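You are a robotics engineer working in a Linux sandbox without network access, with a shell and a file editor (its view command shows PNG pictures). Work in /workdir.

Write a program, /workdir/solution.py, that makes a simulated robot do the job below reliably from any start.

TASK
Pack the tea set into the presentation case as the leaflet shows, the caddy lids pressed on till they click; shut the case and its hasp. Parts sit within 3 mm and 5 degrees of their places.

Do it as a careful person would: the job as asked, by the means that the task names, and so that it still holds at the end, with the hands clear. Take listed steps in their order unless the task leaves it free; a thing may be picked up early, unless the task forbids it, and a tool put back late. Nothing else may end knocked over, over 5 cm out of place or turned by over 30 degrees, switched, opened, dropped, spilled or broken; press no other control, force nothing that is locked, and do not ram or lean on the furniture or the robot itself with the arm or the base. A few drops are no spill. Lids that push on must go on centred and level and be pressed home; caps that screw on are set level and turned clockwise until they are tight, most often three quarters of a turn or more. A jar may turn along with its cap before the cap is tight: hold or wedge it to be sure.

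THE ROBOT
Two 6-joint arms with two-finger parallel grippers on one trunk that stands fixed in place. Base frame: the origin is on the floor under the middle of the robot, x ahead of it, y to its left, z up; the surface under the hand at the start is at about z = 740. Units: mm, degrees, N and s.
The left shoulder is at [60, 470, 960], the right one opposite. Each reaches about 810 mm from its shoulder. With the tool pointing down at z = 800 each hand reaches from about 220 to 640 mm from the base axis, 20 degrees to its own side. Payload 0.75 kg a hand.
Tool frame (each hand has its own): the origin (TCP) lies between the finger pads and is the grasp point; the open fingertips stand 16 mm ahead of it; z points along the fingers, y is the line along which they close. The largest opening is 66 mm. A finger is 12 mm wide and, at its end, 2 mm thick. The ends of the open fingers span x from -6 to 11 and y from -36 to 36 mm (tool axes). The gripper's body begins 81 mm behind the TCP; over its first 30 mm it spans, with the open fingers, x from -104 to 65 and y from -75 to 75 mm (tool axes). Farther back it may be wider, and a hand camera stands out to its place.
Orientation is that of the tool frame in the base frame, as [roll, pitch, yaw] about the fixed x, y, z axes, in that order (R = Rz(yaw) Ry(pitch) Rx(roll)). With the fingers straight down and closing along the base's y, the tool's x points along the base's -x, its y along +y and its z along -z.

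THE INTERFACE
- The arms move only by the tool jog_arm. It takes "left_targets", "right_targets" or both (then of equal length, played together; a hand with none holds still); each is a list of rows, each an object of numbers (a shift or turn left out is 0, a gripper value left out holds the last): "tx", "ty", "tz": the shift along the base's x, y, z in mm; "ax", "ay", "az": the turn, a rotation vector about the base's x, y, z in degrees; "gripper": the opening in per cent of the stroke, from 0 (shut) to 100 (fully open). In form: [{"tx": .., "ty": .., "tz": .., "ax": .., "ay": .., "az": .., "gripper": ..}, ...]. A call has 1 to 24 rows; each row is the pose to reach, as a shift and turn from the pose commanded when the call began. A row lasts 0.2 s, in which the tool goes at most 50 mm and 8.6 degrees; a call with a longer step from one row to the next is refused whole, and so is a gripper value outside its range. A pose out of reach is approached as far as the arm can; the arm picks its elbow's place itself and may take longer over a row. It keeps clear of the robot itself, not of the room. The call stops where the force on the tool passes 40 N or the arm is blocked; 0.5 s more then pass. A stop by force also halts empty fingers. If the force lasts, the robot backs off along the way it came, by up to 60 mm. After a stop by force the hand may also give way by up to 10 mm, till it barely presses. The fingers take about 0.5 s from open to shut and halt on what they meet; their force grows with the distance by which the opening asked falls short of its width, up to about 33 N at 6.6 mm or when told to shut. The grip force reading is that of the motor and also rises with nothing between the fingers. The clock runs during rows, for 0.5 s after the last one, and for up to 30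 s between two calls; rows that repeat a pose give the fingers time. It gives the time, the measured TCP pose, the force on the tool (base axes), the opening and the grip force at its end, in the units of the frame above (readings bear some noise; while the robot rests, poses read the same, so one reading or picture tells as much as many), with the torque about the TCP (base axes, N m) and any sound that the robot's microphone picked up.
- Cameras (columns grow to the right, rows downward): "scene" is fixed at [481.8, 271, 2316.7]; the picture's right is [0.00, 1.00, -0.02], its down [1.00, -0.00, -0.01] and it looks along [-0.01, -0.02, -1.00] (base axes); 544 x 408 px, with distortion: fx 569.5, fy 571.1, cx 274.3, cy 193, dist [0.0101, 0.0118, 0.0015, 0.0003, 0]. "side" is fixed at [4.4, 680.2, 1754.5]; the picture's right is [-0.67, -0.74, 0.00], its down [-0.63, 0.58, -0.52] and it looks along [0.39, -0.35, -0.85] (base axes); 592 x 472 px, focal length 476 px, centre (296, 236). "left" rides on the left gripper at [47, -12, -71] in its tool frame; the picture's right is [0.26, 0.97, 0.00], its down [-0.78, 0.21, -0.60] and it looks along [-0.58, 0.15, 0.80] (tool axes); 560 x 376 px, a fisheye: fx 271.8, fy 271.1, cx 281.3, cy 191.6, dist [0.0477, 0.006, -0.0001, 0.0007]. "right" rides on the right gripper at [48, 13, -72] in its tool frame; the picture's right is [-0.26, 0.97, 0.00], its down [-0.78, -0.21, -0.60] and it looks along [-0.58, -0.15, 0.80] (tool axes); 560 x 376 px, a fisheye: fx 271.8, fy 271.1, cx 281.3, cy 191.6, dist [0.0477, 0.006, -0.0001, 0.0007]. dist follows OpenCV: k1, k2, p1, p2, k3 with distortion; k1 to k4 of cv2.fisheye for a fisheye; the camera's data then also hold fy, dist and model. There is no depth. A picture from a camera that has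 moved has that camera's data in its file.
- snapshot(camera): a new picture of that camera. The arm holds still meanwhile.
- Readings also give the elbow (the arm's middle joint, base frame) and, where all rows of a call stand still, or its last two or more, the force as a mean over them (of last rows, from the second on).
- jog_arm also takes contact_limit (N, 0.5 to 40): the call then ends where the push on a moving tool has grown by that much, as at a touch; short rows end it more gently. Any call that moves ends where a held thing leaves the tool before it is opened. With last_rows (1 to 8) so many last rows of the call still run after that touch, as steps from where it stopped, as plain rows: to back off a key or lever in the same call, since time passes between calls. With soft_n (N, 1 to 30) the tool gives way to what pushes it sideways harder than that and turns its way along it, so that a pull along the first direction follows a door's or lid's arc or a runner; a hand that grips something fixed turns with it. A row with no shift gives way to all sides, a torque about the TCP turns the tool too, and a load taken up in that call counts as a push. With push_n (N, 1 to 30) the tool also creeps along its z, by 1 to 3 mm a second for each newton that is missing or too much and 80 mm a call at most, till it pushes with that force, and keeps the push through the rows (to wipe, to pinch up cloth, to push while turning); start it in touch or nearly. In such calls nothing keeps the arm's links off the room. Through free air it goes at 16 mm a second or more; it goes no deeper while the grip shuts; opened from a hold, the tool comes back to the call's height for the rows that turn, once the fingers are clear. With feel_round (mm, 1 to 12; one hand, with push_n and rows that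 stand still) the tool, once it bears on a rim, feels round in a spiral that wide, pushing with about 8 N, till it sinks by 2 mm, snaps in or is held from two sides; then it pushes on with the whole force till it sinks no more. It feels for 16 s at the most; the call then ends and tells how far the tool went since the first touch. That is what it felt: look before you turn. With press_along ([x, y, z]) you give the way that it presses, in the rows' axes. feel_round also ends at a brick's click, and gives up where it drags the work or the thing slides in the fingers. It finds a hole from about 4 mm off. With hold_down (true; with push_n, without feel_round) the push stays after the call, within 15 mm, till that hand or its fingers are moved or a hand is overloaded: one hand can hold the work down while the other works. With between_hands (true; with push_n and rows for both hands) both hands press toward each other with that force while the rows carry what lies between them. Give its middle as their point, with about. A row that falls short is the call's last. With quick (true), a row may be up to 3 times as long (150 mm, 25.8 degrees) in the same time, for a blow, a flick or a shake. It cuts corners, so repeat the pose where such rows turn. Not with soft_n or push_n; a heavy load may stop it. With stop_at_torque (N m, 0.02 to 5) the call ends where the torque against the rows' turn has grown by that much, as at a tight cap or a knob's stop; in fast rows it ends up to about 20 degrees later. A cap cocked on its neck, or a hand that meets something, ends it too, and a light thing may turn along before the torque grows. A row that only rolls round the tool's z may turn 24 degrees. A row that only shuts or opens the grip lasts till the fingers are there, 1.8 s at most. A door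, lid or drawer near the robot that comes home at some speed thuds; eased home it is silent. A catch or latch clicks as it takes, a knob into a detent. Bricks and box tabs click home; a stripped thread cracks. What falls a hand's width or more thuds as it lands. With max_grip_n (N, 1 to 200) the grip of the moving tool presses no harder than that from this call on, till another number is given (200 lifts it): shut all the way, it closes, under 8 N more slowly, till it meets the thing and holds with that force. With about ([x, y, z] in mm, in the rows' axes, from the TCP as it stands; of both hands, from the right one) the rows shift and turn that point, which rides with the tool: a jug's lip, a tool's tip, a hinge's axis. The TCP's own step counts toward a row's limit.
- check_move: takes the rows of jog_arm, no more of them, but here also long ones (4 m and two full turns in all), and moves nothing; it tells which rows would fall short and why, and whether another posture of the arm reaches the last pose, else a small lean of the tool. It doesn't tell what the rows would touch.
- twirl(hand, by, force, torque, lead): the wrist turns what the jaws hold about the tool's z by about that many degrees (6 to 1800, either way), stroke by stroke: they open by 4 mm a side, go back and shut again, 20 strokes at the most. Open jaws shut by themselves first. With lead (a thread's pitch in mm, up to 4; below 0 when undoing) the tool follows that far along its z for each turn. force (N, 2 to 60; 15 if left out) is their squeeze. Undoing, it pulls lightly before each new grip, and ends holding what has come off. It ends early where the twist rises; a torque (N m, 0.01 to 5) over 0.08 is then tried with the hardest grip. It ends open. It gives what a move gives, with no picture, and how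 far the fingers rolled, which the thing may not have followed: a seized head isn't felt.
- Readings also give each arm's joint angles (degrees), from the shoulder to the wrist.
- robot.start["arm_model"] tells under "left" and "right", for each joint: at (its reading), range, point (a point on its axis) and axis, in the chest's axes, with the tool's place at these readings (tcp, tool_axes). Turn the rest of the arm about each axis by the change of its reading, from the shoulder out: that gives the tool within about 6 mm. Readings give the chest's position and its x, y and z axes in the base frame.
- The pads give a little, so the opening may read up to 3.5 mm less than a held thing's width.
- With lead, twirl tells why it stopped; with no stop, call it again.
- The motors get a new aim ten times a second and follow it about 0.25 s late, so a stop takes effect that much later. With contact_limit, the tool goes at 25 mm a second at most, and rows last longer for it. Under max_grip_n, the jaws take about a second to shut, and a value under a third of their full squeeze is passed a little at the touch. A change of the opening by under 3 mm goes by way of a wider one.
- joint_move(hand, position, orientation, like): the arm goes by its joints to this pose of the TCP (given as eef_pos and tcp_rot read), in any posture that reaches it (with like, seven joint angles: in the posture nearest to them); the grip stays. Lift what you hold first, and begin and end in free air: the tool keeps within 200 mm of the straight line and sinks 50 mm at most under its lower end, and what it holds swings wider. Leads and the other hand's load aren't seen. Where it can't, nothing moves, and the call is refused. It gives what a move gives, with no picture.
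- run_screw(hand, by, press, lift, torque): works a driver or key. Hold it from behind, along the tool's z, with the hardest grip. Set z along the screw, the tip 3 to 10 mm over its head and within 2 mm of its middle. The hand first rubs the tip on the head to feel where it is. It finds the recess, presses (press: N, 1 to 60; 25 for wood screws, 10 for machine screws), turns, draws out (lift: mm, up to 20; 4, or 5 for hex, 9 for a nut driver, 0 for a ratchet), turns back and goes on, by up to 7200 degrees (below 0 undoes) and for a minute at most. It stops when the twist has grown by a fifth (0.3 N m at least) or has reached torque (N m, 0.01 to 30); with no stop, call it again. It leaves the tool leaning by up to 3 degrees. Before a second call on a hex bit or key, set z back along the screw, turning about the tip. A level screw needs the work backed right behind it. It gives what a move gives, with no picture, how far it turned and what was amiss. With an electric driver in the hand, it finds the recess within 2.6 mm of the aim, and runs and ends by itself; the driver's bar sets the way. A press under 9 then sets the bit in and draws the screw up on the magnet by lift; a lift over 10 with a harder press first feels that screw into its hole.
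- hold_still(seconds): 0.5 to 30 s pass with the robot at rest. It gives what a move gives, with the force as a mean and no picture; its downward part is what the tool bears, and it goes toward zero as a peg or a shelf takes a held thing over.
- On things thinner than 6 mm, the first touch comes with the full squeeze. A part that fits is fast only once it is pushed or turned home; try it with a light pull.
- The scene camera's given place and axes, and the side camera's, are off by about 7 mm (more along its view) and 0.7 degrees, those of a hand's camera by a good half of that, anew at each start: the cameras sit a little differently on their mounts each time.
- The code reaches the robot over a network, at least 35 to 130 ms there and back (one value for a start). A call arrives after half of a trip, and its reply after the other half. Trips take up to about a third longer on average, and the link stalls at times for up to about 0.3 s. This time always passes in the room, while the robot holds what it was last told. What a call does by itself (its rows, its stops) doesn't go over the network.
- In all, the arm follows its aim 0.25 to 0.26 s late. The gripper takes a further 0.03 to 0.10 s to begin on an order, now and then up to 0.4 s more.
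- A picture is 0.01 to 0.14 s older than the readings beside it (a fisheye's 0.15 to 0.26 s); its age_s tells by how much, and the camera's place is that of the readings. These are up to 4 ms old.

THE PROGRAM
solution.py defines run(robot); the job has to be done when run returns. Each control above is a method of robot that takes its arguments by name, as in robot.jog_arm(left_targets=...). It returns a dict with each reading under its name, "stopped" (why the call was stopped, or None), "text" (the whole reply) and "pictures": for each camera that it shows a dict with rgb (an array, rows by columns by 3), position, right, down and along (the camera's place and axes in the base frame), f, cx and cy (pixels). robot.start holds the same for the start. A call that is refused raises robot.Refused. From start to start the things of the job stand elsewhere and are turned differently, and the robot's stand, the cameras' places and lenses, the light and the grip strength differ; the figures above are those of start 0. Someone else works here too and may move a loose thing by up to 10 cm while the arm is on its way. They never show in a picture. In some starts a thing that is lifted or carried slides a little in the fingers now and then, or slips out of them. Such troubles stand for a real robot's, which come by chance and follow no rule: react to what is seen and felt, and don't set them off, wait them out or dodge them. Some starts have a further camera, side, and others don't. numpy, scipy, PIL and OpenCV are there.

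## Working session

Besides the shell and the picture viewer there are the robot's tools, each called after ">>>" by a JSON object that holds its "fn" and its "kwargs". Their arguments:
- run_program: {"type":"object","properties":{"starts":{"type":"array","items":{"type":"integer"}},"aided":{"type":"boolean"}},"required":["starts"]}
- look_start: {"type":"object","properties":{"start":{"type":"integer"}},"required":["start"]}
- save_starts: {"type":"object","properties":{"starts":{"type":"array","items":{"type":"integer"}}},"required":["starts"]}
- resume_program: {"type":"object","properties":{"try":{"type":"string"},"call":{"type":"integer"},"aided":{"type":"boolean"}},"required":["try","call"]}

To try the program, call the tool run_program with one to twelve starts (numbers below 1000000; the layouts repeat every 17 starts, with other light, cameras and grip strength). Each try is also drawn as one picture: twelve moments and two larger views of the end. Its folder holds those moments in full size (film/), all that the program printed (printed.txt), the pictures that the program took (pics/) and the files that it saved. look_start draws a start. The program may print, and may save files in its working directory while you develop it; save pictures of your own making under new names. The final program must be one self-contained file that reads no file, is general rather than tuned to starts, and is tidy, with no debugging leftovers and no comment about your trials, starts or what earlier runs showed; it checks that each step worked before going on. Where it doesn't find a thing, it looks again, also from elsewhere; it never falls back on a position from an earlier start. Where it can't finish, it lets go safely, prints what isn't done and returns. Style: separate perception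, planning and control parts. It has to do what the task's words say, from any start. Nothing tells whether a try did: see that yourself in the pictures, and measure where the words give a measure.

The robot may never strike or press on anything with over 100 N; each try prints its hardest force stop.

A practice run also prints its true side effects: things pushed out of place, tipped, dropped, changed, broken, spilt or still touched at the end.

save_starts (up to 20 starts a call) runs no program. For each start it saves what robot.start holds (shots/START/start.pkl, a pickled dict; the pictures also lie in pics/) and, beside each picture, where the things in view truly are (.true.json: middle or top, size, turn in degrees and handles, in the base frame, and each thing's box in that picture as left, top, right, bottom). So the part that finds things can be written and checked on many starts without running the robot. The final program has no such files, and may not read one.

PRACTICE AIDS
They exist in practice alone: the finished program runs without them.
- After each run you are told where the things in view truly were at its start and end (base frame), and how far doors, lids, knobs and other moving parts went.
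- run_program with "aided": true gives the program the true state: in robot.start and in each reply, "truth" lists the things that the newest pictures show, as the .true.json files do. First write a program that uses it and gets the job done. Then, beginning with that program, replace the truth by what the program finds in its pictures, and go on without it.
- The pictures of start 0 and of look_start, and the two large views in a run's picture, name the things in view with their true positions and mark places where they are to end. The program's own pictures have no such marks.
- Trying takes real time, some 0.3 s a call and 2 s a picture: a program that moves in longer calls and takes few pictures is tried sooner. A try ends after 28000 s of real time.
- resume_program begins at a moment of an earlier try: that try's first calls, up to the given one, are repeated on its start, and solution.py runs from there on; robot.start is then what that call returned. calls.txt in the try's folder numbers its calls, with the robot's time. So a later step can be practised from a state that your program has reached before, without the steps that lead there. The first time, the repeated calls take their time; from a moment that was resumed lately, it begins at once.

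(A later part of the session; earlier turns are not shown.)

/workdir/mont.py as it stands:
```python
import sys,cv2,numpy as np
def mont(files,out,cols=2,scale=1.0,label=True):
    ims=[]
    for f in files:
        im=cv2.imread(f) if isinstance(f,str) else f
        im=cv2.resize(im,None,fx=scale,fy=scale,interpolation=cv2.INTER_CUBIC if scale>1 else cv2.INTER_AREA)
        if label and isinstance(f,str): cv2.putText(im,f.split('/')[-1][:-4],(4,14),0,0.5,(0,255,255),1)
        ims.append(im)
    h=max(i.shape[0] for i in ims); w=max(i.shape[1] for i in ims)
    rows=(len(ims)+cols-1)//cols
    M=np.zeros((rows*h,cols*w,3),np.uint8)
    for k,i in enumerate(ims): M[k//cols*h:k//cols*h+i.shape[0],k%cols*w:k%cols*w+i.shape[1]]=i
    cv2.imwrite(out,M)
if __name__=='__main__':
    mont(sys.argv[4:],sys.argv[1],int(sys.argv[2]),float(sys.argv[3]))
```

>>> {"fn": "run_program", "kwargs": {"starts": [157,158,159,160,161,162,163,164,165,166,167]}}

```text
start 157: the program ran to its end; ended at 357 s after 176 calls; force stops 0; side effects: none; picture: runs/060_start157/film.png
truly, at the start (base frame, mm): presentation case middle [544.0, 14.0, 762.0], turned -87.0 degrees; teapot middle [355.0, 380.0, 773.0], turned 176.0 degrees; infuser middle [329.0, 175.0, 756.0], turned -148.0 degrees; teapot lid middle [659.0, 247.0, 760.0], turned 9.0 degrees; pitcher middle [468.0, 525.0, 765.0], turned -10.0 degrees; tea sieve middle [359.0, 91.0, 749.0], turned -154.0 degrees; red caddy middle [450.0, 220.0, 777.0], turned -176.0 degrees; green caddy middle [448.0, 361.0, 777.0], turned -180.0 degrees; bamboo saucer middle [342.0, -76.0, 747.0], turned 111.0 degrees; flowered cup middle [311.0, -163.0, 759.0], turned -117.0 degrees; bamboo saucer middle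 [479.0, -322.0, 755.0], turned -110.0 degrees; flowered cup middle [698.0, -421.0, 759.0], turned 57.0 degrees; bamboo saucer middle [452.0, -207.0, 755.0], turned 177.0 degrees; flowered cup middle [607.0, -259.0, 765.0], turned 98.0 degrees; bamboo saucer middle [544.0, -474.0, 747.0], turned -44.0 degrees; flowered cup middle [348.0, -295.0, 765.0], turned -81.0 degrees
truly, at the end (base frame, mm): presentation case middle [491.0, 24.0, 762.0], turned -89.0 degrees; teapot middle [545.0, 117.0, 774.0], turned -88.0 degrees; infuser middle [329.0, 175.0, 756.0], turned -148.0 degrees; teapot lid middle [659.0, 247.0, 760.0], turned 9.0 degrees; pitcher middle [468.0, 525.0, 765.0], turned -10.0 degrees; tea sieve middle [431.0, 290.0, 757.0], turned 165.0 degrees; red caddy middle [450.0, 220.0, 777.0], turned -176.0 degrees; green caddy middle [448.0, 361.0, 777.0], turned 180.0 degrees; bamboo saucer middle [342.0, -76.0, 747.0], turned 111.0 degrees; flowered cup middle [311.0, -163.0, 759.0], turned -117.0 degrees; bamboo saucer middle [479.0, -322.0, 755.0], turned -110.0 degrees; flowered cup middle [698.0, -421.0, 759.0], turned 57.0 degrees; bamboo saucer middle [452.0, -207.0, 755.0], turned 177.0 degrees; flowered cup middle [607.0, -259.0, 765.0], turned 98.0 degrees; bamboo saucer middle [544.0, -474.0, 747.0], turned -44.0 degrees; flowered cup middle [348.0, -295.0, 765.0], turned -81.0 degrees
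turning the case toward the robot: the sieve is not where it was
Giving up: packing the pitcher has failed.
Not done: the pitcher is not packed; the infuser is not packed; the sieve is not packed; the teapot lid is not packed; the red caddy is not packed; the green caddy is not packed; the red lid is not packed; the green lid is not packed; the saucer 1 is not packed; the saucer 2 is not packed; the saucer 3 is not packed; the saucer 4 is not packed; the cup 1 is not packed; the cup 2 is not packed; the cup 3 is not packed; the cup 4 is not packed; the scoop is not packed; the lid is not shut; the hasp is not shut.

start 158: the program ran to its end; ended at 1146 s after 706 calls; force stops 0; side effects: none; picture: runs/060_start158/film.png
truly, at the start (base frame, mm): presentation case middle [502.0, 116.0, 762.0], turned -21.0 degrees; teapot middle [323.0, 445.0, 773.0], turned -74.0 degrees; infuser middle [278.0, 329.0, 760.0], turned -44.0 degrees; teapot lid middle [467.0, 332.0, 760.0], turned 111.0 degrees; pitcher middle [432.0, 626.0, 765.0], turned 110.0 degrees; tea sieve middle [539.0, 629.0, 749.0], turned 158.0 degrees; red caddy middle [496.0, 416.0, 777.0], turned 72.0 degrees; green caddy middle [592.0, 417.0, 777.0], turned -77.0 degrees; bamboo saucer middle [378.0, -112.0, 755.0], turned 168.0 degrees; flowered cup middle [660.0, -205.0, 759.0], turned 91.0 degrees; bamboo saucer middle [338.0, -236.0, 755.0], turned 116.0 degrees; flowered cup middle [562.0, -220.0, 765.0], turned 142.0 degrees; bamboo saucer middle [587.0, -306.0, 755.0], turned 145.0 degrees; flowered cup middle [640.0, -97.0, 757.0], turned 77.0 degrees; bamboo saucer middle [464.0, -264.0, 755.0], turned -52.0 degrees; flowered cup middle [378.0, -387.0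, 757.0], turned -65.0 degrees
truly, at the end (base frame, mm): presentation case middle [462.0, 121.0, 762.0], turned -88.0 degrees; teapot middle [514.0, 213.0, 774.0], turned -86.0 degrees; infuser middle [515.0, 212.0, 785.0], turned -137.0 degrees; teapot lid middle [515.0, 212.0, 808.0], turned -97.0 degrees; pitcher middle [519.0, 110.0, 777.0], turned 12.0 degrees; tea sieve middle [519.0, 110.0, 801.0], turned -14.0 degrees; red caddy middle [521.0, 49.0, 781.0], turned -44.0 degrees; green caddy middle [522.0, -2.0, 781.0], turned 133.0 degrees; bamboo saucer middle [438.0, 231.0, 779.0], turned 8.0 degrees; flowered cup middle [444.0, 84.0, 793.0], turned 130.0 degrees; bamboo saucer middle [440.0, 156.0, 779.0], turned 132.0 degrees; flowered cup middle [441.0, 158.0, 793.0], turned -171.0 degrees; bamboo saucer middle [446.0, 11.0, 779.0], turned -178.0 degrees; flowered cup middle [437.0, 232.0, 793.0], turned -156.0 degrees; flowered cup middle [447.0, 12.0, 793.0], turned 31.0 degrees; bamboo scoop middle [390.0, 118.0, 782.0], turned -88.0 degrees
packing the pitcher: the pitcher is not where it was
The tea set is packed; the case and its hasp are shut.

start 159: the program ran to its end; ended at 1017 s after 600 calls; force stops 0; side effects: none; picture: runs/060_start159/film.png
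truly, at the start (base frame, mm): presentation case middle [566.0, 143.0, 762.0], turned 175.0 degrees; teapot middle [445.0, 588.0, 773.0], turned -163.0 degrees; infuser middle [428.0, 456.0, 764.0], turned -47.0 degrees; teapot lid middle [516.0, 371.0, 760.0], turned 2.0 degrees; pitcher middle [616.0, 381.0, 773.0], turned 14.0 degrees; tea sieve middle [351.0, 479.0, 757.0], turned -91.0 degrees; red caddy middle [447.0, 385.0, 777.0], turned 16.0 degrees; green caddy middle [617.0, 453.0, 777.0], turned -100.0 degrees; bamboo saucer middle [369.0, -102.0, 755.0], turned -6.0 degrees; flowered cup middle [487.0, -137.0, 765.0], turned 10.0 degrees; bamboo saucer middle [360.0, -188.0, 755.0], turned 152.0 degrees; flowered cup middle [374.0, -283.0, 765.0], turned -149.0 degrees; bamboo saucer middle [592.0, -314.0, 755.0], turned 75.0 degrees; flowered cup middle [603.0, -112.0, 765.0], turned 145.0 degrees; bamboo saucer middle [546.0, -230.0, 755.0], turned 107.0 degrees; flowered cup middle [722.0, -201.0, 757.0], turned 136.0 degrees
truly, at the end (base frame, mm): presentation case middle [475.0, 135.0, 762.0], turned -88.0 degrees; teapot middle [527.0, 229.0, 774.0], turned -87.0 degrees; infuser middle [528.0, 228.0, 785.0], turned 166.0 degrees; teapot lid middle [528.0, 227.0, 808.0], turned -132.0 degrees; pitcher middle [531.0, 126.0, 777.0], turned -112.0 degrees; tea sieve middle [531.0, 127.0, 801.0], turned 128.0 degrees; red caddy middle [534.0, 63.0, 781.0], turned -54.0 degrees; green caddy middle [534.0, 13.0, 781.0], turned -173.0 degrees; bamboo saucer middle [452.0, 245.0, 779.0], turned -136.0 degrees; bamboo saucer middle [452.0, 173.0, 779.0], turned -19.0 degrees; flowered cup middle [455.0, 97.0, 793.0], turned -79.0 degrees; bamboo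 saucer middle [456.0, 24.0, 779.0], turned 111.0 degrees; bamboo scoop middle [402.0, 132.0, 782.0], turned 92.0 degrees; red caddy lid middle [534.0, 63.0, 805.0], turned -71.0 degrees; green caddy lid middle [534.0, 13.0, 805.0], turned -133.0 degrees; tea set board middle [509.0, 463.0, 744.0], turned -91.0 degrees
The tea set is packed; the case and its hasp are shut.

start 160: the program ran to its end; ended at 1175 s after 686 calls; force stops 0; side effects: none; picture: runs/060_start160/film.png
truly, at the start (base frame, mm): presentation case middle [551.0, 23.0, 762.0], turned 21.0 degrees; teapot middle [312.0, 347.0, 773.0], turned -179.0 degrees; infuser middle [295.0, 175.0, 759.0], turned 28.0 degrees; teapot lid middle [301.0, 115.0, 752.0], turned 34.0 degrees; pitcher middle [333.0, 489.0, 769.0], turned 39.0 degrees; tea sieve middle [587.0, 526.0, 749.0], turned -126.0 degrees; red caddy middle [468.0, 358.0, 777.0], turned -55.0 degrees; green caddy middle [537.0, 277.0, 777.0], turned 105.0 degrees; bamboo saucer middle [294.0, -20.0, 747.0], turned -131.0 degrees; flowered cup middle [441.0, -273.0, 765.0], turned 95.0 degrees; bamboo saucer middle [432.0, -180.0, 755.0], turned -5.0 degrees; flowered cup middle [270.0, -354.0, 760.0], turned -131.0 degrees; bamboo saucer middle [716.0, -321.0, 747.0], turned -174.0 degrees; flowered cup middle [531.0, -303.0, 765.0], turned 88.0 degrees; bamboo saucer middle [372.0, -436.0, 754.0], turned 165.0 degrees; flowered cup middle [325.0, -229.0, 765.0], turned -146.0 degrees
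truly, at the end (base frame, mm): presentation case middle [478.0, 18.0, 762.0], turned -89.0 degrees; teapot middle [530.0, 110.0, 774.0], turned -88.0 degrees; infuser middle [531.0, 109.0, 785.0], turned -172.0 degrees; teapot lid middle [531.0, 108.0, 808.0], turned -63.0 degrees; pitcher middle [534.0, 7.0, 777.0], turned -89.0 degrees; tea sieve middle [534.0, 7.0, 801.0], turned -170.0 degrees; red caddy middle [536.0, -54.0, 781.0], turned -101.0 degrees; green caddy middle [537.0, -106.0, 781.0], turned 61.0 degrees; bamboo saucer middle [455.0, 127.0, 779.0], turned -106.0 degrees; flowered cup middle [456.0, 56.0, 793.0], turned 73.0 degrees; bamboo saucer middle [455.0, 55.0, 779.0], turned 91.0 degrees; flowered cup middle [460.0, -92.0, 793.0], turned -33.0 degrees; bamboo saucer middle [456.0, -18.0, 779.0], turned -122.0 degrees; flowered cup middle [458.0, -18.0, 793.0], turned 126.0 degrees; bamboo saucer middle [460.0, -94.0, 779.0], turned -135.0 degrees; flowered cup middle [454.0, 128.0, 793.0], turned -111.0 degrees
packing the cup 4: the cup has slipped out of the fingers
The tea set is packed; the case and its hasp are shut.

start 161: the program ran to its end; ended at 1062 s after 666 calls; force stops 0; side effects: none; picture: runs/060_start161/film.png
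truly, at the start (base frame, mm): presentation case middle [482.0, 10.0, 762.0], turned -175.0 degrees; teapot middle [278.0, 377.0, 770.0], turned -99.0 degrees; infuser middle [304.0, 240.0, 764.0], turned -138.0 degrees; teapot lid middle [392.0, 204.0, 757.0], turned -66.0 degrees; pitcher middle [524.0, 514.0, 765.0], turned -174.0 degrees; tea sieve middle [600.0, 273.0, 757.0], turned -17.0 degrees; red caddy middle [397.0, 419.0, 777.0], turned 86.0 degrees; green caddy middle [514.0, 378.0, 777.0], turned 132.0 degrees; bamboo saucer middle [319.0, -221.0, 755.0], turned -170.0 degrees; flowered cup middle [560.0, -418.0, 765.0], turned 81.0 degrees; bamboo saucer middle [341.0, -317.0, 755.0], turned 83.0 degrees; flowered cup middle [569.0, -341.0, 765.0], turned 34.0 degrees; bamboo saucer middle [537.0, -208.0, 755.0], turned 59.0 degrees; flowered cup middle [364.0, -487.0, 757.0], turned 111.0 degrees; bamboo saucer middle [459.0, -369.0, 755.0], turned -15.0 degrees; flowered cup middle [725.0, -252.0, 757.0], turned 93.0 degrees
truly, at the end (base frame, mm): presentation case middle [476.0, 19.0, 762.0], turned -89.0 degrees; teapot middle [531.0, 110.0, 774.0], turned -91.0 degrees; infuser middle [532.0, 109.0, 785.0], turned 85.0 degrees; pitcher middle [532.0, 9.0, 777.0], turned 158.0 degrees; tea sieve middle [532.0, 8.0, 801.0], turned -44.0 degrees; red caddy middle [534.0, -52.0, 781.0], turned 37.0 degrees; green caddy middle [535.0, -104.0, 781.0], turned -36.0 degrees; bamboo saucer middle [455.0, 57.0, 779.0], turned 34.0 degrees; flowered cup middle [458.0, -16.0, 793.0], turned 130.0 degrees; bamboo saucer middle [456.0, -18.0, 779.0], turned 42.0 degrees; flowered cup middle [457.0, -92.0, 793.0], turned 156.0 degrees; bamboo saucer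 middle [457.0, -92.0, 779.0], turned 14.0 degrees; bamboo scoop middle [404.0, 19.0, 782.0], turned 91.0 degrees; red caddy lid middle [534.0, -52.0, 805.0], turned 101.0 degrees; green caddy lid middle [535.0, -104.0, 805.0], turned 121.0 degrees; tea set board middle [458.0, 342.0, 744.0], turned -90.0 degrees
The tea set is packed; the case and its hasp are shut.

start 162: the program ran to its end; ended at 1034 s after 676 calls; force stops 0; side effects: none; picture: runs/060_start162/film.png
truly, at the start (base frame, mm): presentation case middle [471.0, -30.0, 762.0], turned -90.0 degrees; teapot middle [570.0, 477.0, 765.0], turned -144.0 degrees; infuser middle [443.0, 200.0, 764.0], turned -156.0 degrees; teapot lid middle [275.0, 170.0, 756.0], turned -84.0 degrees; pitcher middle [359.0, 421.0, 773.0], turned 174.0 degrees; tea sieve middle [445.0, 327.0, 757.0], turned 31.0 degrees; red caddy middle [550.0, 279.0, 777.0], turned -43.0 degrees; green caddy middle [595.0, 372.0, 777.0], turned -44.0 degrees; bamboo saucer middle [299.0, 91.0, 747.0], turned -158.0 degrees; flowered cup middle [391.0, -500.0, 760.0], turned -42.0 degrees; bamboo saucer middle [334.0, -276.0, 755.0], turned 95.0 degrees; flowered cup middle [304.0, -141.0, 757.0], turned 135.0 degrees; bamboo saucer middle [283.0, -349.0, 753.0], turned 85.0 degrees; flowered cup middle [540.0, -321.0, 765.0], turned -151.0 degrees; bamboo saucer middle [383.0, -378.0, 755.0], turned 16.0 degrees; flowered cup middle [491.0, -526.0, 757.0], turned -1.0 degrees
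truly, at the end (base frame, mm): presentation case middle [471.0, -30.0, 762.0], turned -89.0 degrees; teapot middle [526.0, 61.0, 774.0], turned -89.0 degrees; infuser middle [528.0, 61.0, 785.0], turned 176.0 degrees; teapot lid middle [527.0, 60.0, 808.0], turned 67.0 degrees; pitcher middle [528.0, -41.0, 777.0], turned -170.0 degrees; tea sieve middle [528.0, -41.0, 801.0], turned -31.0 degrees; red caddy middle [527.0, -102.0, 781.0], turned -82.0 degrees; green caddy middle [528.0, -155.0, 781.0], turned -55.0 degrees; bamboo saucer middle [448.0, 80.0, 779.0], turned -149.0 degrees; flowered cup middle [449.0, -69.0, 793.0], turned 146.0 degrees; bamboo saucer middle [449.0, 7.0, 779.0], turned 55.0 degrees; bamboo saucer middle [449.0, -141.0, 779.0], turned 171.0 degrees; flowered cup middle [450.0, 8.0, 793.0], turned -114.0 degrees; bamboo saucer middle [450.0, -68.0, 779.0], turned 32.0 degrees; flowered cup middle [449.0, -141.0, 793.0], turned 40.0 degrees; bamboo scoop middle [398.0, -30.0, 782.0], turned -90.0 degrees
packing the sieve: the sieve is not where it was
Giving up: shutting the hasp has failed.
Not done: the hasp is not shut.

start 163: the program ran to its end; ended at 1306 s after 782 calls; force stops 0; side effects: none; picture: runs/060_start163/film.png
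truly, at the start (base frame, mm): presentation case middle [497.0, 68.0, 762.0], turned -92.0 degrees; teapot middle [485.0, 483.0, 773.0], turned -162.0 degrees; infuser middle [426.0, 349.0, 764.0], turned -69.0 degrees; teapot lid middle [269.0, 427.0, 752.0], turned -8.0 degrees; pitcher middle [597.0, 384.0, 773.0], turned 121.0 degrees; tea sieve middle [312.0, 124.0, 749.0], turned -102.0 degrees; red caddy middle [298.0, 246.0, 774.0], turned 39.0 degrees; green caddy middle [285.0, 579.0, 769.0], turned 174.0 degrees; bamboo saucer middle [305.0, -177.0, 755.0], turned -102.0 degrees; flowered cup middle [515.0, -165.0, 765.0], turned -90.0 degrees; bamboo saucer middle [298.0, 22.0, 747.0], turned 101.0 degrees; flowered cup middle [340.0, -438.0, 757.0], turned 87.0 degrees; bamboo saucer middle [445.0, -233.0, 755.0], turned -101.0 degrees; flowered cup middle [652.0, -189.0, 759.0], turned -27.0 degrees; bamboo saucer middle [302.0, -340.0, 755.0], turned -174.0 degrees; flowered cup middle [601.0, -305.0, 765.0], turned 165.0 degrees
truly, at the end (base frame, mm): presentation case middle [471.0, 66.0, 762.0], turned -89.0 degrees; teapot middle [524.0, 159.0, 774.0], turned -86.0 degrees; infuser middle [525.0, 157.0, 785.0], turned 175.0 degrees; teapot lid middle [524.0, 156.0, 808.0], turned -131.0 degrees; pitcher middle [527.0, 55.0, 777.0], turned 83.0 degrees; tea sieve middle [527.0, 56.0, 801.0], turned -130.0 degrees; red caddy middle [528.0, -8.0, 781.0], turned -63.0 degrees; green caddy middle [529.0, -57.0, 781.0], turned 5.0 degrees; bamboo saucer middle [450.0, 102.0, 779.0], turned -87.0 degrees; flowered cup middle [446.0, 176.0, 793.0], turned -67.0 degrees; bamboo saucer middle [448.0, 176.0, 779.0], turned 133.0 degrees; flowered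 cup middle [453.0, -44.0, 793.0], turned -168.0 degrees; bamboo saucer middle [449.0, 30.0, 779.0], turned 116.0 degrees; flowered cup middle [448.0, 101.0, 793.0], turned 49.0 degrees; bamboo saucer middle [452.0, -45.0, 779.0], turned -172.0 degrees; flowered cup middle [451.0, 30.0, 793.0], turned -162.0 degrees
packing the saucer 3: the saucer is not where it was
packing the scoop: the scoop has slipped out of the fingers
The tea set is packed; the case and its hasp are shut.

start 164: the program ran to its end; ended at 1131 s after 704 calls; force stops 0; side effects: none; picture: runs/060_start164/film.png
truly, at the start (base frame, mm): presentation case middle [544.0, 66.0, 762.0], turned 179.0 degrees; teapot middle [320.0, 513.0, 773.0], turned -62.0 degrees; infuser middle [319.0, 351.0, 764.0], turned 148.0 degrees; teapot lid middle [432.0, 573.0, 752.0], turned -130.0 degrees; pitcher middle [525.0, 378.0, 773.0], turned 179.0 degrees; tea sieve middle [289.0, 210.0, 749.0], turned -118.0 degrees; red caddy middle [510.0, 276.0, 777.0], turned 47.0 degrees; green caddy middle [613.0, 419.0, 777.0], turned 165.0 degrees; bamboo saucer middle [311.0, 114.0, 747.0], turned -151.0 degrees; flowered cup middle [392.0, -421.0, 757.0], turned 49.0 degrees; bamboo saucer middle [356.0, -304.0, 755.0], turned 166.0 degrees; flowered cup middle [317.0, -12.0, 757.0], turned 18.0 degrees; bamboo saucer middle [422.0, -117.0, 754.0], turned 125.0 degrees; flowered cup middle [685.0, -256.0, 757.0], turned -168.0 degrees; bamboo saucer middle [532.0, -246.0, 755.0], turned -112.0 degrees; flowered cup middle [500.0, -421.0, 757.0], turned 115.0 degrees
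truly, at the end (base frame, mm): presentation case middle [469.0, 69.0, 762.0], turned -92.0 degrees; teapot middle [527.0, 158.0, 774.0], turned -91.0 degrees; infuser middle [527.0, 157.0, 785.0], turned 24.0 degrees; teapot lid middle [526.0, 156.0, 808.0], turned 76.0 degrees; pitcher middle [524.0, 56.0, 777.0], turned 108.0 degrees; tea sieve middle [524.0, 56.0, 801.0], turned -55.0 degrees; red caddy middle [523.0, -7.0, 781.0], turned -77.0 degrees; green caddy middle [523.0, -57.0, 781.0], turned 148.0 degrees; bamboo saucer middle [452.0, 180.0, 779.0], turned -127.0 degrees; flowered cup middle [445.0, -42.0, 793.0], turned 97.0 degrees; bamboo saucer middle [445.0, -42.0, 779.0], turned 166.0 degrees; flowered cup middle [451.0, 180.0, 793.0], turned -126.0 degrees; bamboo saucer middle [450.0, 105.0, 779.0], turned -80.0 degrees; flowered cup middle [448.0, 106.0, 793.0], turned -106.0 degrees; bamboo saucer middle [448.0, 34.0, 779.0], turned -89.0 degrees; flowered cup middle [447.0, 33.0, 793.0], turned -147.0 degrees
The tea set is packed; the case and its hasp are shut.

start 165: the program ran to its end; ended at 1038 s after 650 calls; force stops 0; side effects: none; picture: runs/060_start165/film.png
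truly, at the start (base frame, mm): presentation case middle [494.0, -33.0, 762.0], turned 4.0 degrees; teapot middle [345.0, 309.0, 773.0], turned 136.0 degrees; infuser middle [658.0, 483.0, 756.0], turned -71.0 degrees; teapot lid middle [522.0, 180.0, 760.0], turned -13.0 degrees; pitcher middle [376.0, 186.0, 773.0], turned 128.0 degrees; tea sieve middle [477.0, 286.0, 757.0], turned -89.0 degrees; red caddy middle [568.0, 381.0, 777.0], turned 111.0 degrees; green caddy middle [399.0, 453.0, 769.0], turned -172.0 degrees; bamboo saucer middle [357.0, -239.0, 755.0], turned 46.0 degrees; flowered cup middle [650.0, -358.0, 765.0], turned 152.0 degrees; bamboo saucer middle [438.0, -368.0, 755.0], turned 78.0 degrees; flowered cup middle [555.0, -250.0, 765.0], turned 137.0 degrees; bamboo saucer middle [464.0, -243.0, 755.0], turned 50.0 degrees; flowered cup middle [580.0, -474.0, 765.0], turned 89.0 degrees; bamboo saucer middle [668.0, -234.0, 755.0], turned -24.0 degrees; flowered cup middle [438.0, -542.0, 757.0], turned 93.0 degrees
truly, at the end (base frame, mm): presentation case middle [485.0, -33.0, 762.0], turned -91.0 degrees; teapot middle [542.0, 57.0, 774.0], turned -90.0 degrees; infuser middle [542.0, 57.0, 785.0], turned -114.0 degrees; teapot lid middle [542.0, 56.0, 808.0], turned 172.0 degrees; pitcher middle [540.0, -44.0, 777.0], turned 117.0 degrees; tea sieve middle [539.0, -45.0, 801.0], turned 179.0 degrees; red caddy middle [540.0, -106.0, 781.0], turned 102.0 degrees; green caddy middle [538.0, -158.0, 781.0], turned -155.0 degrees; bamboo saucer middle [465.0, 78.0, 779.0], turned 20.0 degrees; flowered cup middle [464.0, 80.0, 793.0], turned 178.0 degrees; bamboo saucer middle [460.0, -144.0, 779.0], turned 10.0 degrees; flowered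 cup middle [464.0, 6.0, 793.0], turned 155.0 degrees; bamboo saucer middle [465.0, 6.0, 779.0], turned 74.0 degrees; flowered cup middle [462.0, -69.0, 793.0], turned 134.0 degrees; bamboo saucer middle [462.0, -69.0, 779.0], turned -13.0 degrees; flowered cup middle [461.0, -143.0, 793.0], turned 147.0 degrees
The tea set is packed; the case and its hasp are shut.

start 166: the program ran to its end; ended at 1091 s after 673 calls; force stops 7, the hardest at 53 N; side effects: none; picture: runs/060_start166/film.png
truly, at the start (base frame, mm): presentation case middle [471.0, 70.0, 762.0], turned -90.0 degrees; teapot middle [311.0, 467.0, 773.0], turned -153.0 degrees; infuser middle [422.0, 374.0, 764.0], turned -137.0 degrees; teapot lid middle [270.0, 375.0, 752.0], turned 99.0 degrees; pitcher middle [591.0, 316.0, 773.0], turned -70.0 degrees; tea sieve middle [501.0, 313.0, 757.0], turned -9.0 degrees; red caddy middle [312.0, 143.0, 769.0], turned 26.0 degrees; green caddy middle [560.0, 575.0, 769.0], turned 66.0 degrees; bamboo saucer middle [306.0, 62.0, 747.0], turned -72.0 degrees; flowered cup middle [437.0, -179.0, 765.0], turned -13.0 degrees; bamboo saucer middle [294.0, -288.0, 755.0], turned -62.0 degrees; flowered cup middle [357.0, -400.0, 765.0], turned -144.0 degrees; bamboo saucer middle [579.0, -360.0, 755.0], turned 161.0 degrees; flowered cup middle [700.0, -104.0, 757.0], turned -117.0 degrees; bamboo saucer middle [732.0, -213.0, 747.0], turned -118.0 degrees; flowered cup middle [459.0, -262.0, 765.0], turned 46.0 degrees
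truly, at the end (base frame, mm): presentation case middle [448.0, 106.0, 762.0], turned -89.0 degrees; teapot middle [501.0, 196.0, 774.0], turned -91.0 degrees; infuser middle [500.0, 194.0, 785.0], turned 96.0 degrees; teapot lid middle [499.0, 194.0, 808.0], turned -10.0 degrees; pitcher middle [503.0, 93.0, 777.0], turned 72.0 degrees; tea sieve middle [502.0, 93.0, 801.0], turned -142.0 degrees; red caddy middle [503.0, 33.0, 781.0], turned -43.0 degrees; green caddy middle [504.0, -19.0, 781.0], turned -23.0 degrees; bamboo saucer middle [424.0, 216.0, 779.0], turned -96.0 degrees; flowered cup middle [424.0, 217.0, 793.0], turned 46.0 degrees; bamboo saucer middle [425.0, 142.0, 779.0], turned -110.0 degrees; flowered cup middle [427.0, -5.0, 793.0], turned -159.0 degrees; bamboo saucer middle [427.0, -4.0, 779.0], turned 109.0 degrees; flowered cup middle [425.0, 68.0, 793.0], turned 30.0 degrees; bamboo scoop middle [374.0, 105.0, 782.0], turned -89.0 degrees; red caddy lid middle [503.0, 33.0, 805.0], turned -134.0 degrees
packing the red caddy: the red caddy does not sit in the fingers as it should
packing the saucer 3: the saucer is not seen where it was set down
The tea set is packed; the case and its hasp are shut.

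start 167: the program ran to its end; ended at 1130 s after 689 calls; force stops 0; side effects: none; picture: runs/060_start167/film.png
truly, at the start (base frame, mm): presentation case middle [486.0, -34.0, 762.0], turned -88.0 degrees; teapot middle [296.0, 421.0, 773.0], turned 49.0 degrees; infuser middle [318.0, 242.0, 764.0], turned -132.0 degrees; teapot lid middle [288.0, 86.0, 752.0], turned -108.0 degrees; pitcher middle [437.0, 485.0, 765.0], turned 157.0 degrees; tea sieve middle [466.0, 205.0, 757.0], turned 142.0 degrees; red caddy middle [549.0, 483.0, 769.0], turned -168.0 degrees; green caddy middle [497.0, 354.0, 777.0], turned 160.0 degrees; bamboo saucer middle [327.0, -331.0, 755.0], turned 77.0 degrees; flowered cup middle [343.0, -515.0, 759.0], turned 157.0 degrees; bamboo saucer middle [298.0, -55.0, 747.0], turned 22.0 degrees; flowered cup middle [651.0, -343.0, 759.0], turned 151.0 degrees; bamboo saucer middle [523.0, -337.0, 755.0], turned 1.0 degrees; flowered cup middle [683.0, -260.0, 757.0], turned 97.0 degrees; bamboo saucer middle [474.0, -493.0, 753.0], turned 175.0 degrees; flowered cup middle [417.0, -346.0, 765.0], turned 160.0 degrees
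truly, at the end (base frame, mm): presentation case middle [496.0, -30.0, 762.0], turned -88.0 degrees; teapot middle [550.0, 61.0, 774.0], turned -86.0 degrees; infuser middle [550.0, 60.0, 785.0], turned -68.0 degrees; teapot lid middle [550.0, 61.0, 808.0], turned 122.0 degrees; pitcher middle [552.0, -39.0, 777.0], turned 83.0 degrees; tea sieve middle [552.0, -39.0, 801.0], turned 80.0 degrees; red caddy middle [555.0, -100.0, 781.0], turned 137.0 degrees; green caddy middle [555.0, -154.0, 781.0], turned 162.0 degrees; bamboo saucer middle [474.0, -68.0, 779.0], turned 89.0 degrees; flowered cup middle [478.0, -143.0, 793.0], turned 6.0 degrees; bamboo saucer middle [471.0, 78.0, 779.0], turned 42.0 degrees; flowered cup middle [475.0, -67.0, 793.0], turned -62.0 degrees; bamboo saucer middle [474.0, 7.0, 779.0], turned 34.0 degrees; flowered cup middle [470.0, 80.0, 793.0], turned 103.0 degrees; bamboo saucer middle [479.0, -141.0, 779.0], turned -126.0 degrees; flowered cup middle [473.0, 7.0, 793.0], turned -166.0 degrees
packing the cup 3: the cup is not between the fingers
The tea set is packed; the case and its hasp are shut.
```

```bash
cd /workdir && ls runs/060_start157 runs/060_start157/pics | head -60; cat runs/060_start157/printed.txt; tail -40 runs/060_start157/calls.txt | cut -c1-200; cat exp/ends.py
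```

```text
runs/060_start157:
calls.txt
film
film.png
pics
printed.txt
solution.py

runs/060_start157/pics:
000_left.json
000_left.png
000_right.json
000_right.png
000_scene.json
000_scene.png
000_side.json
000_side.png
004_scene.json
004_scene.png
006_left.json
006_left.png
009_left.json
009_left.png
011_left.json
011_left.png
014_left.json
014_left.png
016_left.json
016_left.png
019_left.json
019_left.png
021_left.json
021_left.png
025_right.json
025_right.png
028_right.json
028_right.png
030_right.json
030_right.png
033_right.json
033_right.png
035_right.json
035_right.png
038_right.json
038_right.png
041_right.json
041_right.png
043_right.json
043_right.png
046_right.json
046_right.png
050_right.json
050_right.png
054_left.json
054_left.png
056_left.json
056_left.png
062_scene.json
062_scene.png
064_left.json
turning the case toward the robot: the sieve is not where it was
Giving up: packing the pitcher has failed.
Not done: the pitcher is not packed; the infuser is not packed; the sieve is not packed; the teapot lid is not packed; the red caddy is not packed; the green caddy is not packed; the red lid is not packed; the green lid is not packed; the saucer 1 is not packed; the saucer 2 is not packed; the saucer 3 is not packed; the saucer 4 is not packed; the cup 1 is not packed; the cup 2 is not packed; the cup 3 is not packed; the cup 4 is not packed; the scoop is not packed; the lid is not shut; the hasp is not shut.
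137 245.6 s jog_arm
138 249.8 s jog_arm
139 249.9 s snapshot
140 255.8 s jog_arm
141 260.2 s jog_arm
142 260.2 s snapshot
143 266.2 s jog_arm
144 270.6 s jog_arm
145 270.6 s snapshot
146 276.6 s jog_arm
147 281.0 s jog_arm
148 281.0 s snapshot
149 282.6 s jog_arm
150 282.7 s snapshot
151 284.7 s jog_arm
152 290.4 s jog_arm
153 294.8 s jog_arm
154 294.8 s snapshot
155 301.0 s jog_arm
156 305.4 s jog_arm
157 305.4 s snapshot
158 311.5 s jog_arm
159 315.7 s jog_arm
160 315.7 s snapshot
161 321.9 s jog_arm
162 325.9 s jog_arm
163 325.9 s snapshot
164 332.0 s jog_arm
165 336.1 s jog_arm
166 336.2 s snapshot
167 342.3 s jog_arm
168 346.6 s jog_arm
169 346.7 s snapshot
170 348.2 s jog_arm
171 348.3 s snapshot
172 350.1 s jog_arm
173 350.9 s jog_arm
174 352.7 s jog_arm
175 357.1 s jog_arm
176 357.1 s snapshot
import sys,glob,cv2
sys.path.insert(0,'/workdir')
from mont import mont
ims=[]
for r in sorted(glob.glob('/workdir/runs/%s_start*'%sys.argv[1])):
    im=cv2.imread(r+'/film.png')[600:,53:587].copy(); cv2.putText(im,r.split('start')[1],(4,18),0,.7,(0,255,255),2); ims.append(im)
mont(ims,'/workdir/v/a.png',4,.9)
```

```bash
cd /workdir && grep -n -i "force\|stop" runs/060_start166/calls.txt | cut -c1-250 | head -30; tail -70 runs/060_start162/calls.txt | cut -c1-220; ls runs/060_start162/pics | tail -30
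```

```text
607 905.1 s jog_arm
608 905.2 s snapshot
609 907.5 s jog_arm
610 907.6 s snapshot
611 910.0 s jog_arm
612 910.1 s snapshot
613 911.7 s jog_arm
614 911.7 s snapshot
615 915.8 s jog_arm
616 915.8 s snapshot
617 918.7 s jog_arm
618 918.8 s snapshot
619 922.7 s jog_arm
620 922.8 s snapshot
621 924.6 s jog_arm
622 925.5 s jog_arm
623 926.8 s jog_arm
624 927.9 s jog_arm
625 928.9 s jog_arm
626 929.9 s jog_arm
627 931.2 s jog_arm
628 932.4 s jog_arm
629 933.3 s jog_arm
630 934.9 s jog_arm
631 936.4 s jog_arm
632 938.0 s jog_arm
633 939.5 s jog_arm
634 941.1 s jog_arm
635 942.6 s jog_arm
636 947.8 s jog_arm
637 948.7 s jog_arm
638 950.5 s jog_arm
639 954.6 s jog_arm
640 954.7 s snapshot
641 959.8 s jog_arm
642 959.9 s snapshot
643 962.5 s jog_arm
644 967.9 s jog_arm
645 970.2 s jog_arm
646 972.2 s jog_arm
647 975.9 s jog_arm
648 975.9 s snapshot
649 977.2 s jog_arm
650 977.3 s snapshot
651 979.7 s jog_arm
652 985.1 s jog_arm
653 987.4 s jog_arm
654 989.2 s jog_arm
655 992.9 s jog_arm
656 992.9 s snapshot
657 994.3 s jog_arm
658 994.3 s snapshot
659 996.7 s jog_arm
660 1002.1 s jog_arm
661 1004.5 s jog_arm
662 1006.4 s jog_arm
663 1010.1 s jog_arm
664 1010.1 s snapshot
665 1011.5 s jog_arm
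666 1011.5 s snapshot
667 1013.9 s jog_arm
668 1019.3 s jog_arm
669 1021.6 s jog_arm
670 1023.4 s jog_arm
671 1027.1 s jog_arm
672 1027.1 s snapshot
673 1028.0 s jog_arm
674 1029.9 s jog_arm
675 1034.1 s jog_arm
676 1034.2 s snapshot
664_right.json
664_right.png
666_right.json
666_right.png
669_right.json
669_right.png
671_right.json
671_right.png
673_right.json
673_right.png
693_scene.json
693_scene.png
695_left.json
695_left.png
701_left.json
701_left.png
703_left.json
703_left.png
709_left.json
709_left.png
711_left.json
711_left.png
718_left.json
718_left.png
720_left.json
720_left.png
726_left.json
726_left.png
730_scene.json
730_scene.png
```

```bash
cd /workdir && cat src/p_job.py src/o_shut.py
```

```text
# ======================================================================
# The job
# ======================================================================

MISHAPS = (Trouble, ArithmeticError, AttributeError, LookupError, TypeError, ValueError, cv2.error)


class Job:
    """Does the steps in their order, and recovers from what goes wrong in them."""

    def __init__(self, robot):
        self.rig = Rig(robot)
        self.world, self.handler = self.rig.world, Handler(self.rig)
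        self.inspected = False

    def work(self):
        world, hauler, closer = self.world, Hauler(self.rig), Closer(self.rig)
        self.insist('finding the parts', lambda: world.parts, self.rig.take_stock)
        self.insist('turning the case toward the robot', hauler.is_done, hauler.step, 16)
        for _ in range(6):
            for place in PLACES:
                self.insist('packing the ' + place.name, lambda: world.packed(place), lambda: self.fill(place), 12)
            self.insist('checking the parts', lambda: self.inspected or self.open_places(), self.inspect)
            if self.inspected:
                break
        else:
            raise Trouble('parts keep leaving their places')
        self.insist('shutting the lid', lambda: not world.lid_angle, closer.lower_lid)
        self.insist('shutting the hasp', lambda: world.hasp_shut, closer.push_hasp)
        self.insist('clearing the hands', lambda: all(map(self.rig.is_parked, self.rig.arms)), self.rig.park_both)

    def open_places(self):
        return [place for place in PLACES if not self.world.packed(place)]

    def insist(self, what, is_done, step, tries=4):
        """Repeats a step till it is done, but not after the same mishap four times; after each it recovers first."""
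        mishap, mishaps = None, []
        for _ in range(tries):
            try:
                if mishap:
                    self.recover(mishap)
                    mishap = None
                if is_done():
                    return
                checkpoint(self, what)  #DEV
                step()
            except MISHAPS as raised:
                mishap = raised
                mishaps.append(str(mishap))
                print('%s: %s' % (what, mishap))
                dev_trouble(mishap)  #DEV
                if mishaps.count(str(mishap)) == 4:
                    break
        if mishap or not is_done():
            raise Trouble(what + ' has failed')

    def recover(self, mishap):
        """Frees the hands, and looks again at whatever may have moved."""
        rig, lost = self.rig, mishap.part if isinstance(mishap, Lost) else None
        self.world.parts = [part for part in self.world.parts if part is not lost]
        for arm in rig.arms:
            if arm.load is lost:
                arm.carry(None, None)
            if not rig.is_parked(arm):
                if not arm.load:
                    arm.set_gap(min(arm.gap + 8.0, FULL_GAP))
                if arm.pose[2, 3] < TABLE_Z + 130.0:
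                    clear = shifted(arm.pose, 40.0 * UP) if arm.load else backed_off(arm.pose, 50.0)
                    arm.follow([clear], CREEP, free=False)
        if lost:
            return rig.take_stock()
        rig.get_bearings()
        for arm in rig.arms:
            if arm.load:
                self.handler.put(arm, LegPlanner(rig, arm.load).way_down(arm))

    def fill(self, place):
        """Carries a part one leg toward the place; what lies loose in the case comes first, from the top down."""
        world = self.world
        if not all(world.beneath(place)):
            return self.fill(place.base)
        if not any(part.shape is place.shape and not part.place for part in world.parts):
            self.rig.take_stock()
        loose = [part for part in world.parts if not part.place]
        fallen = [part for part in loose if world.over_case(part.middle)]
        fallen = [part for part in fallen if not any(other.is_over(part) for other in fallen)]
        for part in fallen:
            if not part.refused and world.place_under(part):
                return self.handler.judge(part, world.place_under(part), [])
        parts = [part for part in fallen or loose if part.shape is place.shape]
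        if parts:
            part, leg = plan_leg(self.rig, parts, world.target_at(place))
        elif fallen:
            part, leg = fallen[0], LegPlanner(self.rig, fallen[0]).fetch()
            if not leg:
                raise Lost(part, 'cannot be taken out of the case')
        else:
            return self.find_at(place)
        say(' leg', place.name, leg.arm.side, 'risk %.2f' % leg.risk, 'lean %.0f' % lean_of(part.T @ leg.grasp), 'tilt %.0f' % part.tilt, 'final' if leg.target.place else leg.target.T[:3, 3])  #DEV
        self.handler.carry(part, leg)

    def find_at(self, place):
        """Looks whether a part that is found nowhere else has dropped right into its place."""
        world, part = self.world, Part(place.shape, self.world.case @ place.T)
        seen = see_packed(world, self.rig.close_looks(part.top), part, place)
        if seen.merit < WELL_SEEN or not world.is_seated(seen, place, 3.0):
            raise Trouble('the %s is not found' % place.shape.name)
        world.parts.append(seen)

    def inspect(self):
        """Looks at each part that lies uppermost in the case, and closer at one that seems to be off its place."""
        rig, world = self.rig, self.world
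        views = rig.survey(np.array([part.top for part in world.uppermost()]))
        for part in world.uppermost():
            place = part.place
            leeway = max(1.0 + self.handler.leeway(place), 0.0 if part.shape is CUP else 2.0)
            seen = see_packed(world, [view for view, _ in best_sights(world, views, part.top, 2)], part, place)
            if seen.merit < SEEN or not world.is_seated(seen, place, leeway):
                seen = see_packed(world, rig.close_looks(part.top), part, place)
            if seen.merit < SEEN:
                raise Lost(part, 'has left its place')
            if not world.is_seated(seen, place, leeway):
                print('The %s has shifted and is set anew.' % place.name)
                part.T, part.place, part.refused = seen.T, None, True
                self.handler.refusals[place] += 2
                return
        self.handler.straighten(world.packed(PLACES[0]))
        self.inspected = True

    def give_up(self, reason):
        """Sets down what is held, clears the hands, and says what is not done."""
        for _ in range(3):
            try:
                self.recover(reason)
                self.rig.park_both()
                break
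            except MISHAPS as raised:
                reason = raised
        left = ['the %s is not packed' % place.name for place in self.open_places()]
        if self.world.lid_angle:
            left.append('the lid is not shut')
        if not self.world.hasp_shut:
            left.append('the hasp is not shut')
        print('Not done: %s.' % '; '.join(left or ['the hands are not clear']))


def run(robot):
    job = Job(robot)
    try:
        job.work()
        print('The tea set is packed; the case and its hasp are shut.')
    except Trouble as trouble:
        print('Giving up: %s.' % trouble)
        job.give_up(trouble)


class Closer:
    """Shuts the lid and its hasp."""

    def __init__(self, rig):
        self.rig, self.world, self.eyes = rig, rig.world, rig.eyes

    def lower_lid(self):
        rig, world = self.rig, self.world
        arm, sweep = plan_lid(rig)
        say(' lid', arm.side, 'lean %.0f %.0f' % tuple(lean_of(sweep[[0, -1]])))  #DEV
        poses = world.case @ sweep
        rig.travel(arm, poses[0] @ pose(-35.0 * UP), HASP_OPENING)
        view = self.eyes.look(arm)
        dev_note('hasp', view, world)  #DEV
        seen = see_hasp(world, view)
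        if not seen:
            raise Trouble('the hasp is not where it should be')
        angle, shift = seen
        shift += apply(world.case @ hasp_pose(world.lid_angle, angle), HASP_PINCH) - apply(world.lid, HASP_PINCH)
        world.lid_touched = True
        shift += self.pinch(arm, shifted(poses[0], shift))
        poses[:, :3, 3] += np.linspace(1.0, -0.5, len(poses)).clip(0.0)[:, None] * shift
        self.lead(arm, poses[1:])
        arm.set_gap(HASP_OPENING)
        arm.back_off()
        world.lid_angle = 0.0
        rig.get_bearings()

    @staticmethod
    def pinch(arm, T):
        """Pinches the hasp ever less deep, till it lies on the pads, not in the hollow behind; gives the shift."""
        holds = 0
        for depth in np.arange(4.0, -13.0, -4.0):
            goal = T @ pose(depth * UP)
            arm.follow([goal], CREEP, rest=2)
            arm.settle(goal, 1.5, tries=2)
            arm.set_gap(0.0, max_grip_n=FIRM_GRIP)
            say('   pinched', depth, arm.gap, arm.miss(goal))  #DEV
            holds += abs(arm.gap - 2 * HASP_HALF) < 1.5
            if arm.gap < HASP_HALF:
                break
            if holds == 2:
                return arm.miss(T) @ T[:3, 2] * T[:3, 2]
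            arm.set_gap(2 * HASP_HALF + 10.0)
        raise Trouble('the hasp is not between the fingers')

    def lead(self, arm, poses):
        """Leads the lid along its arc in stretches; after each, the arc's radius gives way to what the hand has met."""
        outward = spokes(self.world.case, poses)
        for stretch in np.split(np.arange(len(poses)), range(4, len(poses) - 18, 4)):
            stopped, last = arm.follow(poses[stretch], free=False)['stopped'], stretch[-1]
            say('   led', last, arm.gap, difference(arm.pose, poses[last]), 'radial %.1f' % (arm.miss(poses[last]) @ outward[last]), arm.force)  #DEV
            dev_snap(self.rig, arm)  #DEV
            if stopped:
                return
            poses[:, :3, 3] += outward * (arm.miss(poses[last]) @ outward[last] - 0.5)

    def push_hasp(self):
        rig, world = self.rig, self.world
        arm, sweep = plan_hasp(rig)
        say(' hasp', arm.side, 'lean %.0f' % lean_of(sweep[0]))  #DEV
        self.check_hasp(arm)
        if world.hasp_shut:
            return
        rig.travel(arm, world.case @ sweep[0] @ pose(-35.0 * UP), 0.0)
        arm.follow(world.case @ np.vstack([sweep, [shifted(sweep[-1], vec(0.0, 5.0, 0.0))]]), CREEP, free=False, rest=2)
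        say('   pushed', difference(arm.pose, world.case @ sweep[-1]), arm.force)  #DEV
        arm.back_off()
        world.calibration.loosen('case', (3.0, 3.0, 1.0))
        self.check_hasp(arm)

    def check_hasp(self, arm):
        self.rig.travel(arm, hasp_viewpoint(self.rig, arm), FULL_GAP)
        view = self.eyes.look(arm)
        dev_note('hasp', view, self.world)  #DEV
        seen = see_hasp(self.world, view)
        if 'case' in view.astray or not seen:
            raise Trouble('the case or its hasp is not where it was')
        self.world.hasp_shut = seen[0] > 84.0
```

```bash
cd /workdir && cat src/l_shut.py; grep -n "def see_hasp" -A45 src/*.py | cut -d- -f2- | cut -c1-140; P=runs/060_start162/pics; ./py mont.py v/a.png 3 1 $P/695_left.png $P/701_left.png $P/709_left.png $P/718_left.png $P/726_left.png $P/730_scene.png
```

```text
# ======================================================================
# Planning: leading the lid home by its hasp, and pushing the hasp down. Poses are in the case's frame.
# ======================================================================

HASP_PINCH, HASP_PUSH = HASP_HINGE - vec(0.0, 26.0, 0.0), HASP_HINGE - vec(0.0, 35.0, -2.0)
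HASP_OPENING = 48.0


def lid_sweep(lid_angle, first_lean, last_lean, skew):
    """The tool's poses while it pinches the hasp's edges and leads the lid down, slowly at the end."""
    angles = np.r_[np.arange(lid_angle, 10.0, -3.5), np.linspace(10.0, 0.0, 21)]
    return np.array([pose(apply(lid_pose(angle), HASP_PINCH),
                          tool_axes(90.0 + skew * share ** 2, last_lean + share * (first_lean - last_lean)))
                     for angle, share in zip(angles, angles / LID_OPEN)]) @ pose(-vec(PAD_X, 0.0, 7.5))


def spokes(case, poses):
    """The directions from the lid's hinge to the poses."""
    return unit((apply(inverse(case), poses[:, :3, 3]) - HINGE) * vec(0, 1, 1)) @ case[:3, :3].T


def hasp_sweep(lean, skew):
    """The tool's poses while its shut fingertips push the hasp round, from well above it."""
    return np.array([pose(apply(hasp_pose(0.0, angle), HASP_PUSH), tool_axes(90.0 + skew, lean))
                     for angle in np.r_[-25:75:5, 75:91:2.5]]) @ pose(-vec(1.0, 0.0, 16.0))


def plan_sweep(rig, sweeps, gap):
    """The arm and the sweep, of some with their costs, that leave it the most reach and room."""
    world, plans = rig.world, []
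    for arm in rig.arms:
        solids = world.furniture() + world.part_solids([part for part in world.parts if part.place]) + [
            world.grounds()[0], rig.parked_hand(rig.other(arm))]
        for sweep, cost in sweeps:
            poses = world.case @ np.vstack([[sweep[0] @ pose(-35.0 * UP)], sweep])
            angles, spare = arm.linkage.solve(poses)
            if spare.min() > 1.0 and np.abs(np.diff(angles, axis=0)).max() < 25.0:
                room = arm_room(arm.linkage, poses, hand_balls(gap), solids).min()
                plans += [(min(spare.min(), 20.0) + min(room, 12.0) - cost, arm, sweep)] * bool(room > 3.0)
    if not plans:
        raise Trouble('it is out of reach')
    return max(plans, key=lambda plan: plan[0])[1:]


def plan_lid(rig):
    return plan_sweep(rig, [(lid_sweep(rig.world.lid_angle, first, last, skew), 0.7 * abs(skew) + 0.1 * abs(last - 40))
                            for first in range(50, 101, 10) for last in (30, 40, 50)
                            for skew in range(-24, 25, 8)], HASP_OPENING)


def plan_hasp(rig):
    return plan_sweep(rig, [(hasp_sweep(lean, skew), 0.4 * abs(skew) + 0.3 * abs(lean - 42))
                            for lean in (34, 42, 50) for skew in range(-24, 25, 8)], 0.0)


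def hasp_viewpoint(rig, arm):
    """A pose of the tool from which its camera looks down along the front of the shut case."""
    poses = rig.world.case @ np.array([pose([0.0, -128.0, 118.0], tool_axes(90.0 + skew, lean))
                                       for lean in (0, 8, 16) for skew in (0, -20, 20, -40, 40)])
    return poses[np.argmax(rig.admits(arm, poses, 8.0))]
src/j_track.py:101:def see_hasp(world, view):
102-    """The hasp's angle as the view shows it, and its shift from where it should be; or None."""
103-    brass = np.uint8((view.image @ np.float32(YELLOWER) > 0.2 * view.image[..., 1] + 2.0) & (view.hidden == 0))
104-    contours = cv2.findContours(brass, cv2.RETR_EXTERNAL, cv2.CHAIN_APPROX_SIMPLE)[0]
105-    patches = [np.float32(cv2.convexHull(contour)[:, 0]) for contour in contours if cv2.contourArea(contour) > 300]
106-    best = (0.5, None)
107-    for angle in range(-40, 91, 2):
108-        corners = apply(world.case @ hasp_pose(world.lid_angle, angle), HASP_PLATE)
109-        plate, middle = np.float32(view.project(corners)), corners.mean(0)
110-        for patch in patches:
111-            here, there = centroid(plate), centroid(patch)
112-            shift = (view.rays(there) - view.rays(here)) * norm(middle - view.eye)
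113-            common = cv2.intersectConvexConvex(plate + np.float32(there - here), patch)[0]
114-            merit = common / (cv2.contourArea(plate) + cv2.contourArea(patch) - common) - 0.02 * norm(shift)
115-            if merit > best[0]:
116-                best = (merit, (angle, shift))
117-    say('   hasp', best)  #DEV
118-    return best[1]
119-
120-
121-def centroid(polygon):
122-    moments = cv2.moments(polygon)
123-    return vec(moments['m10'], moments['m01']) / (moments['m00'] + 1e-9)
```

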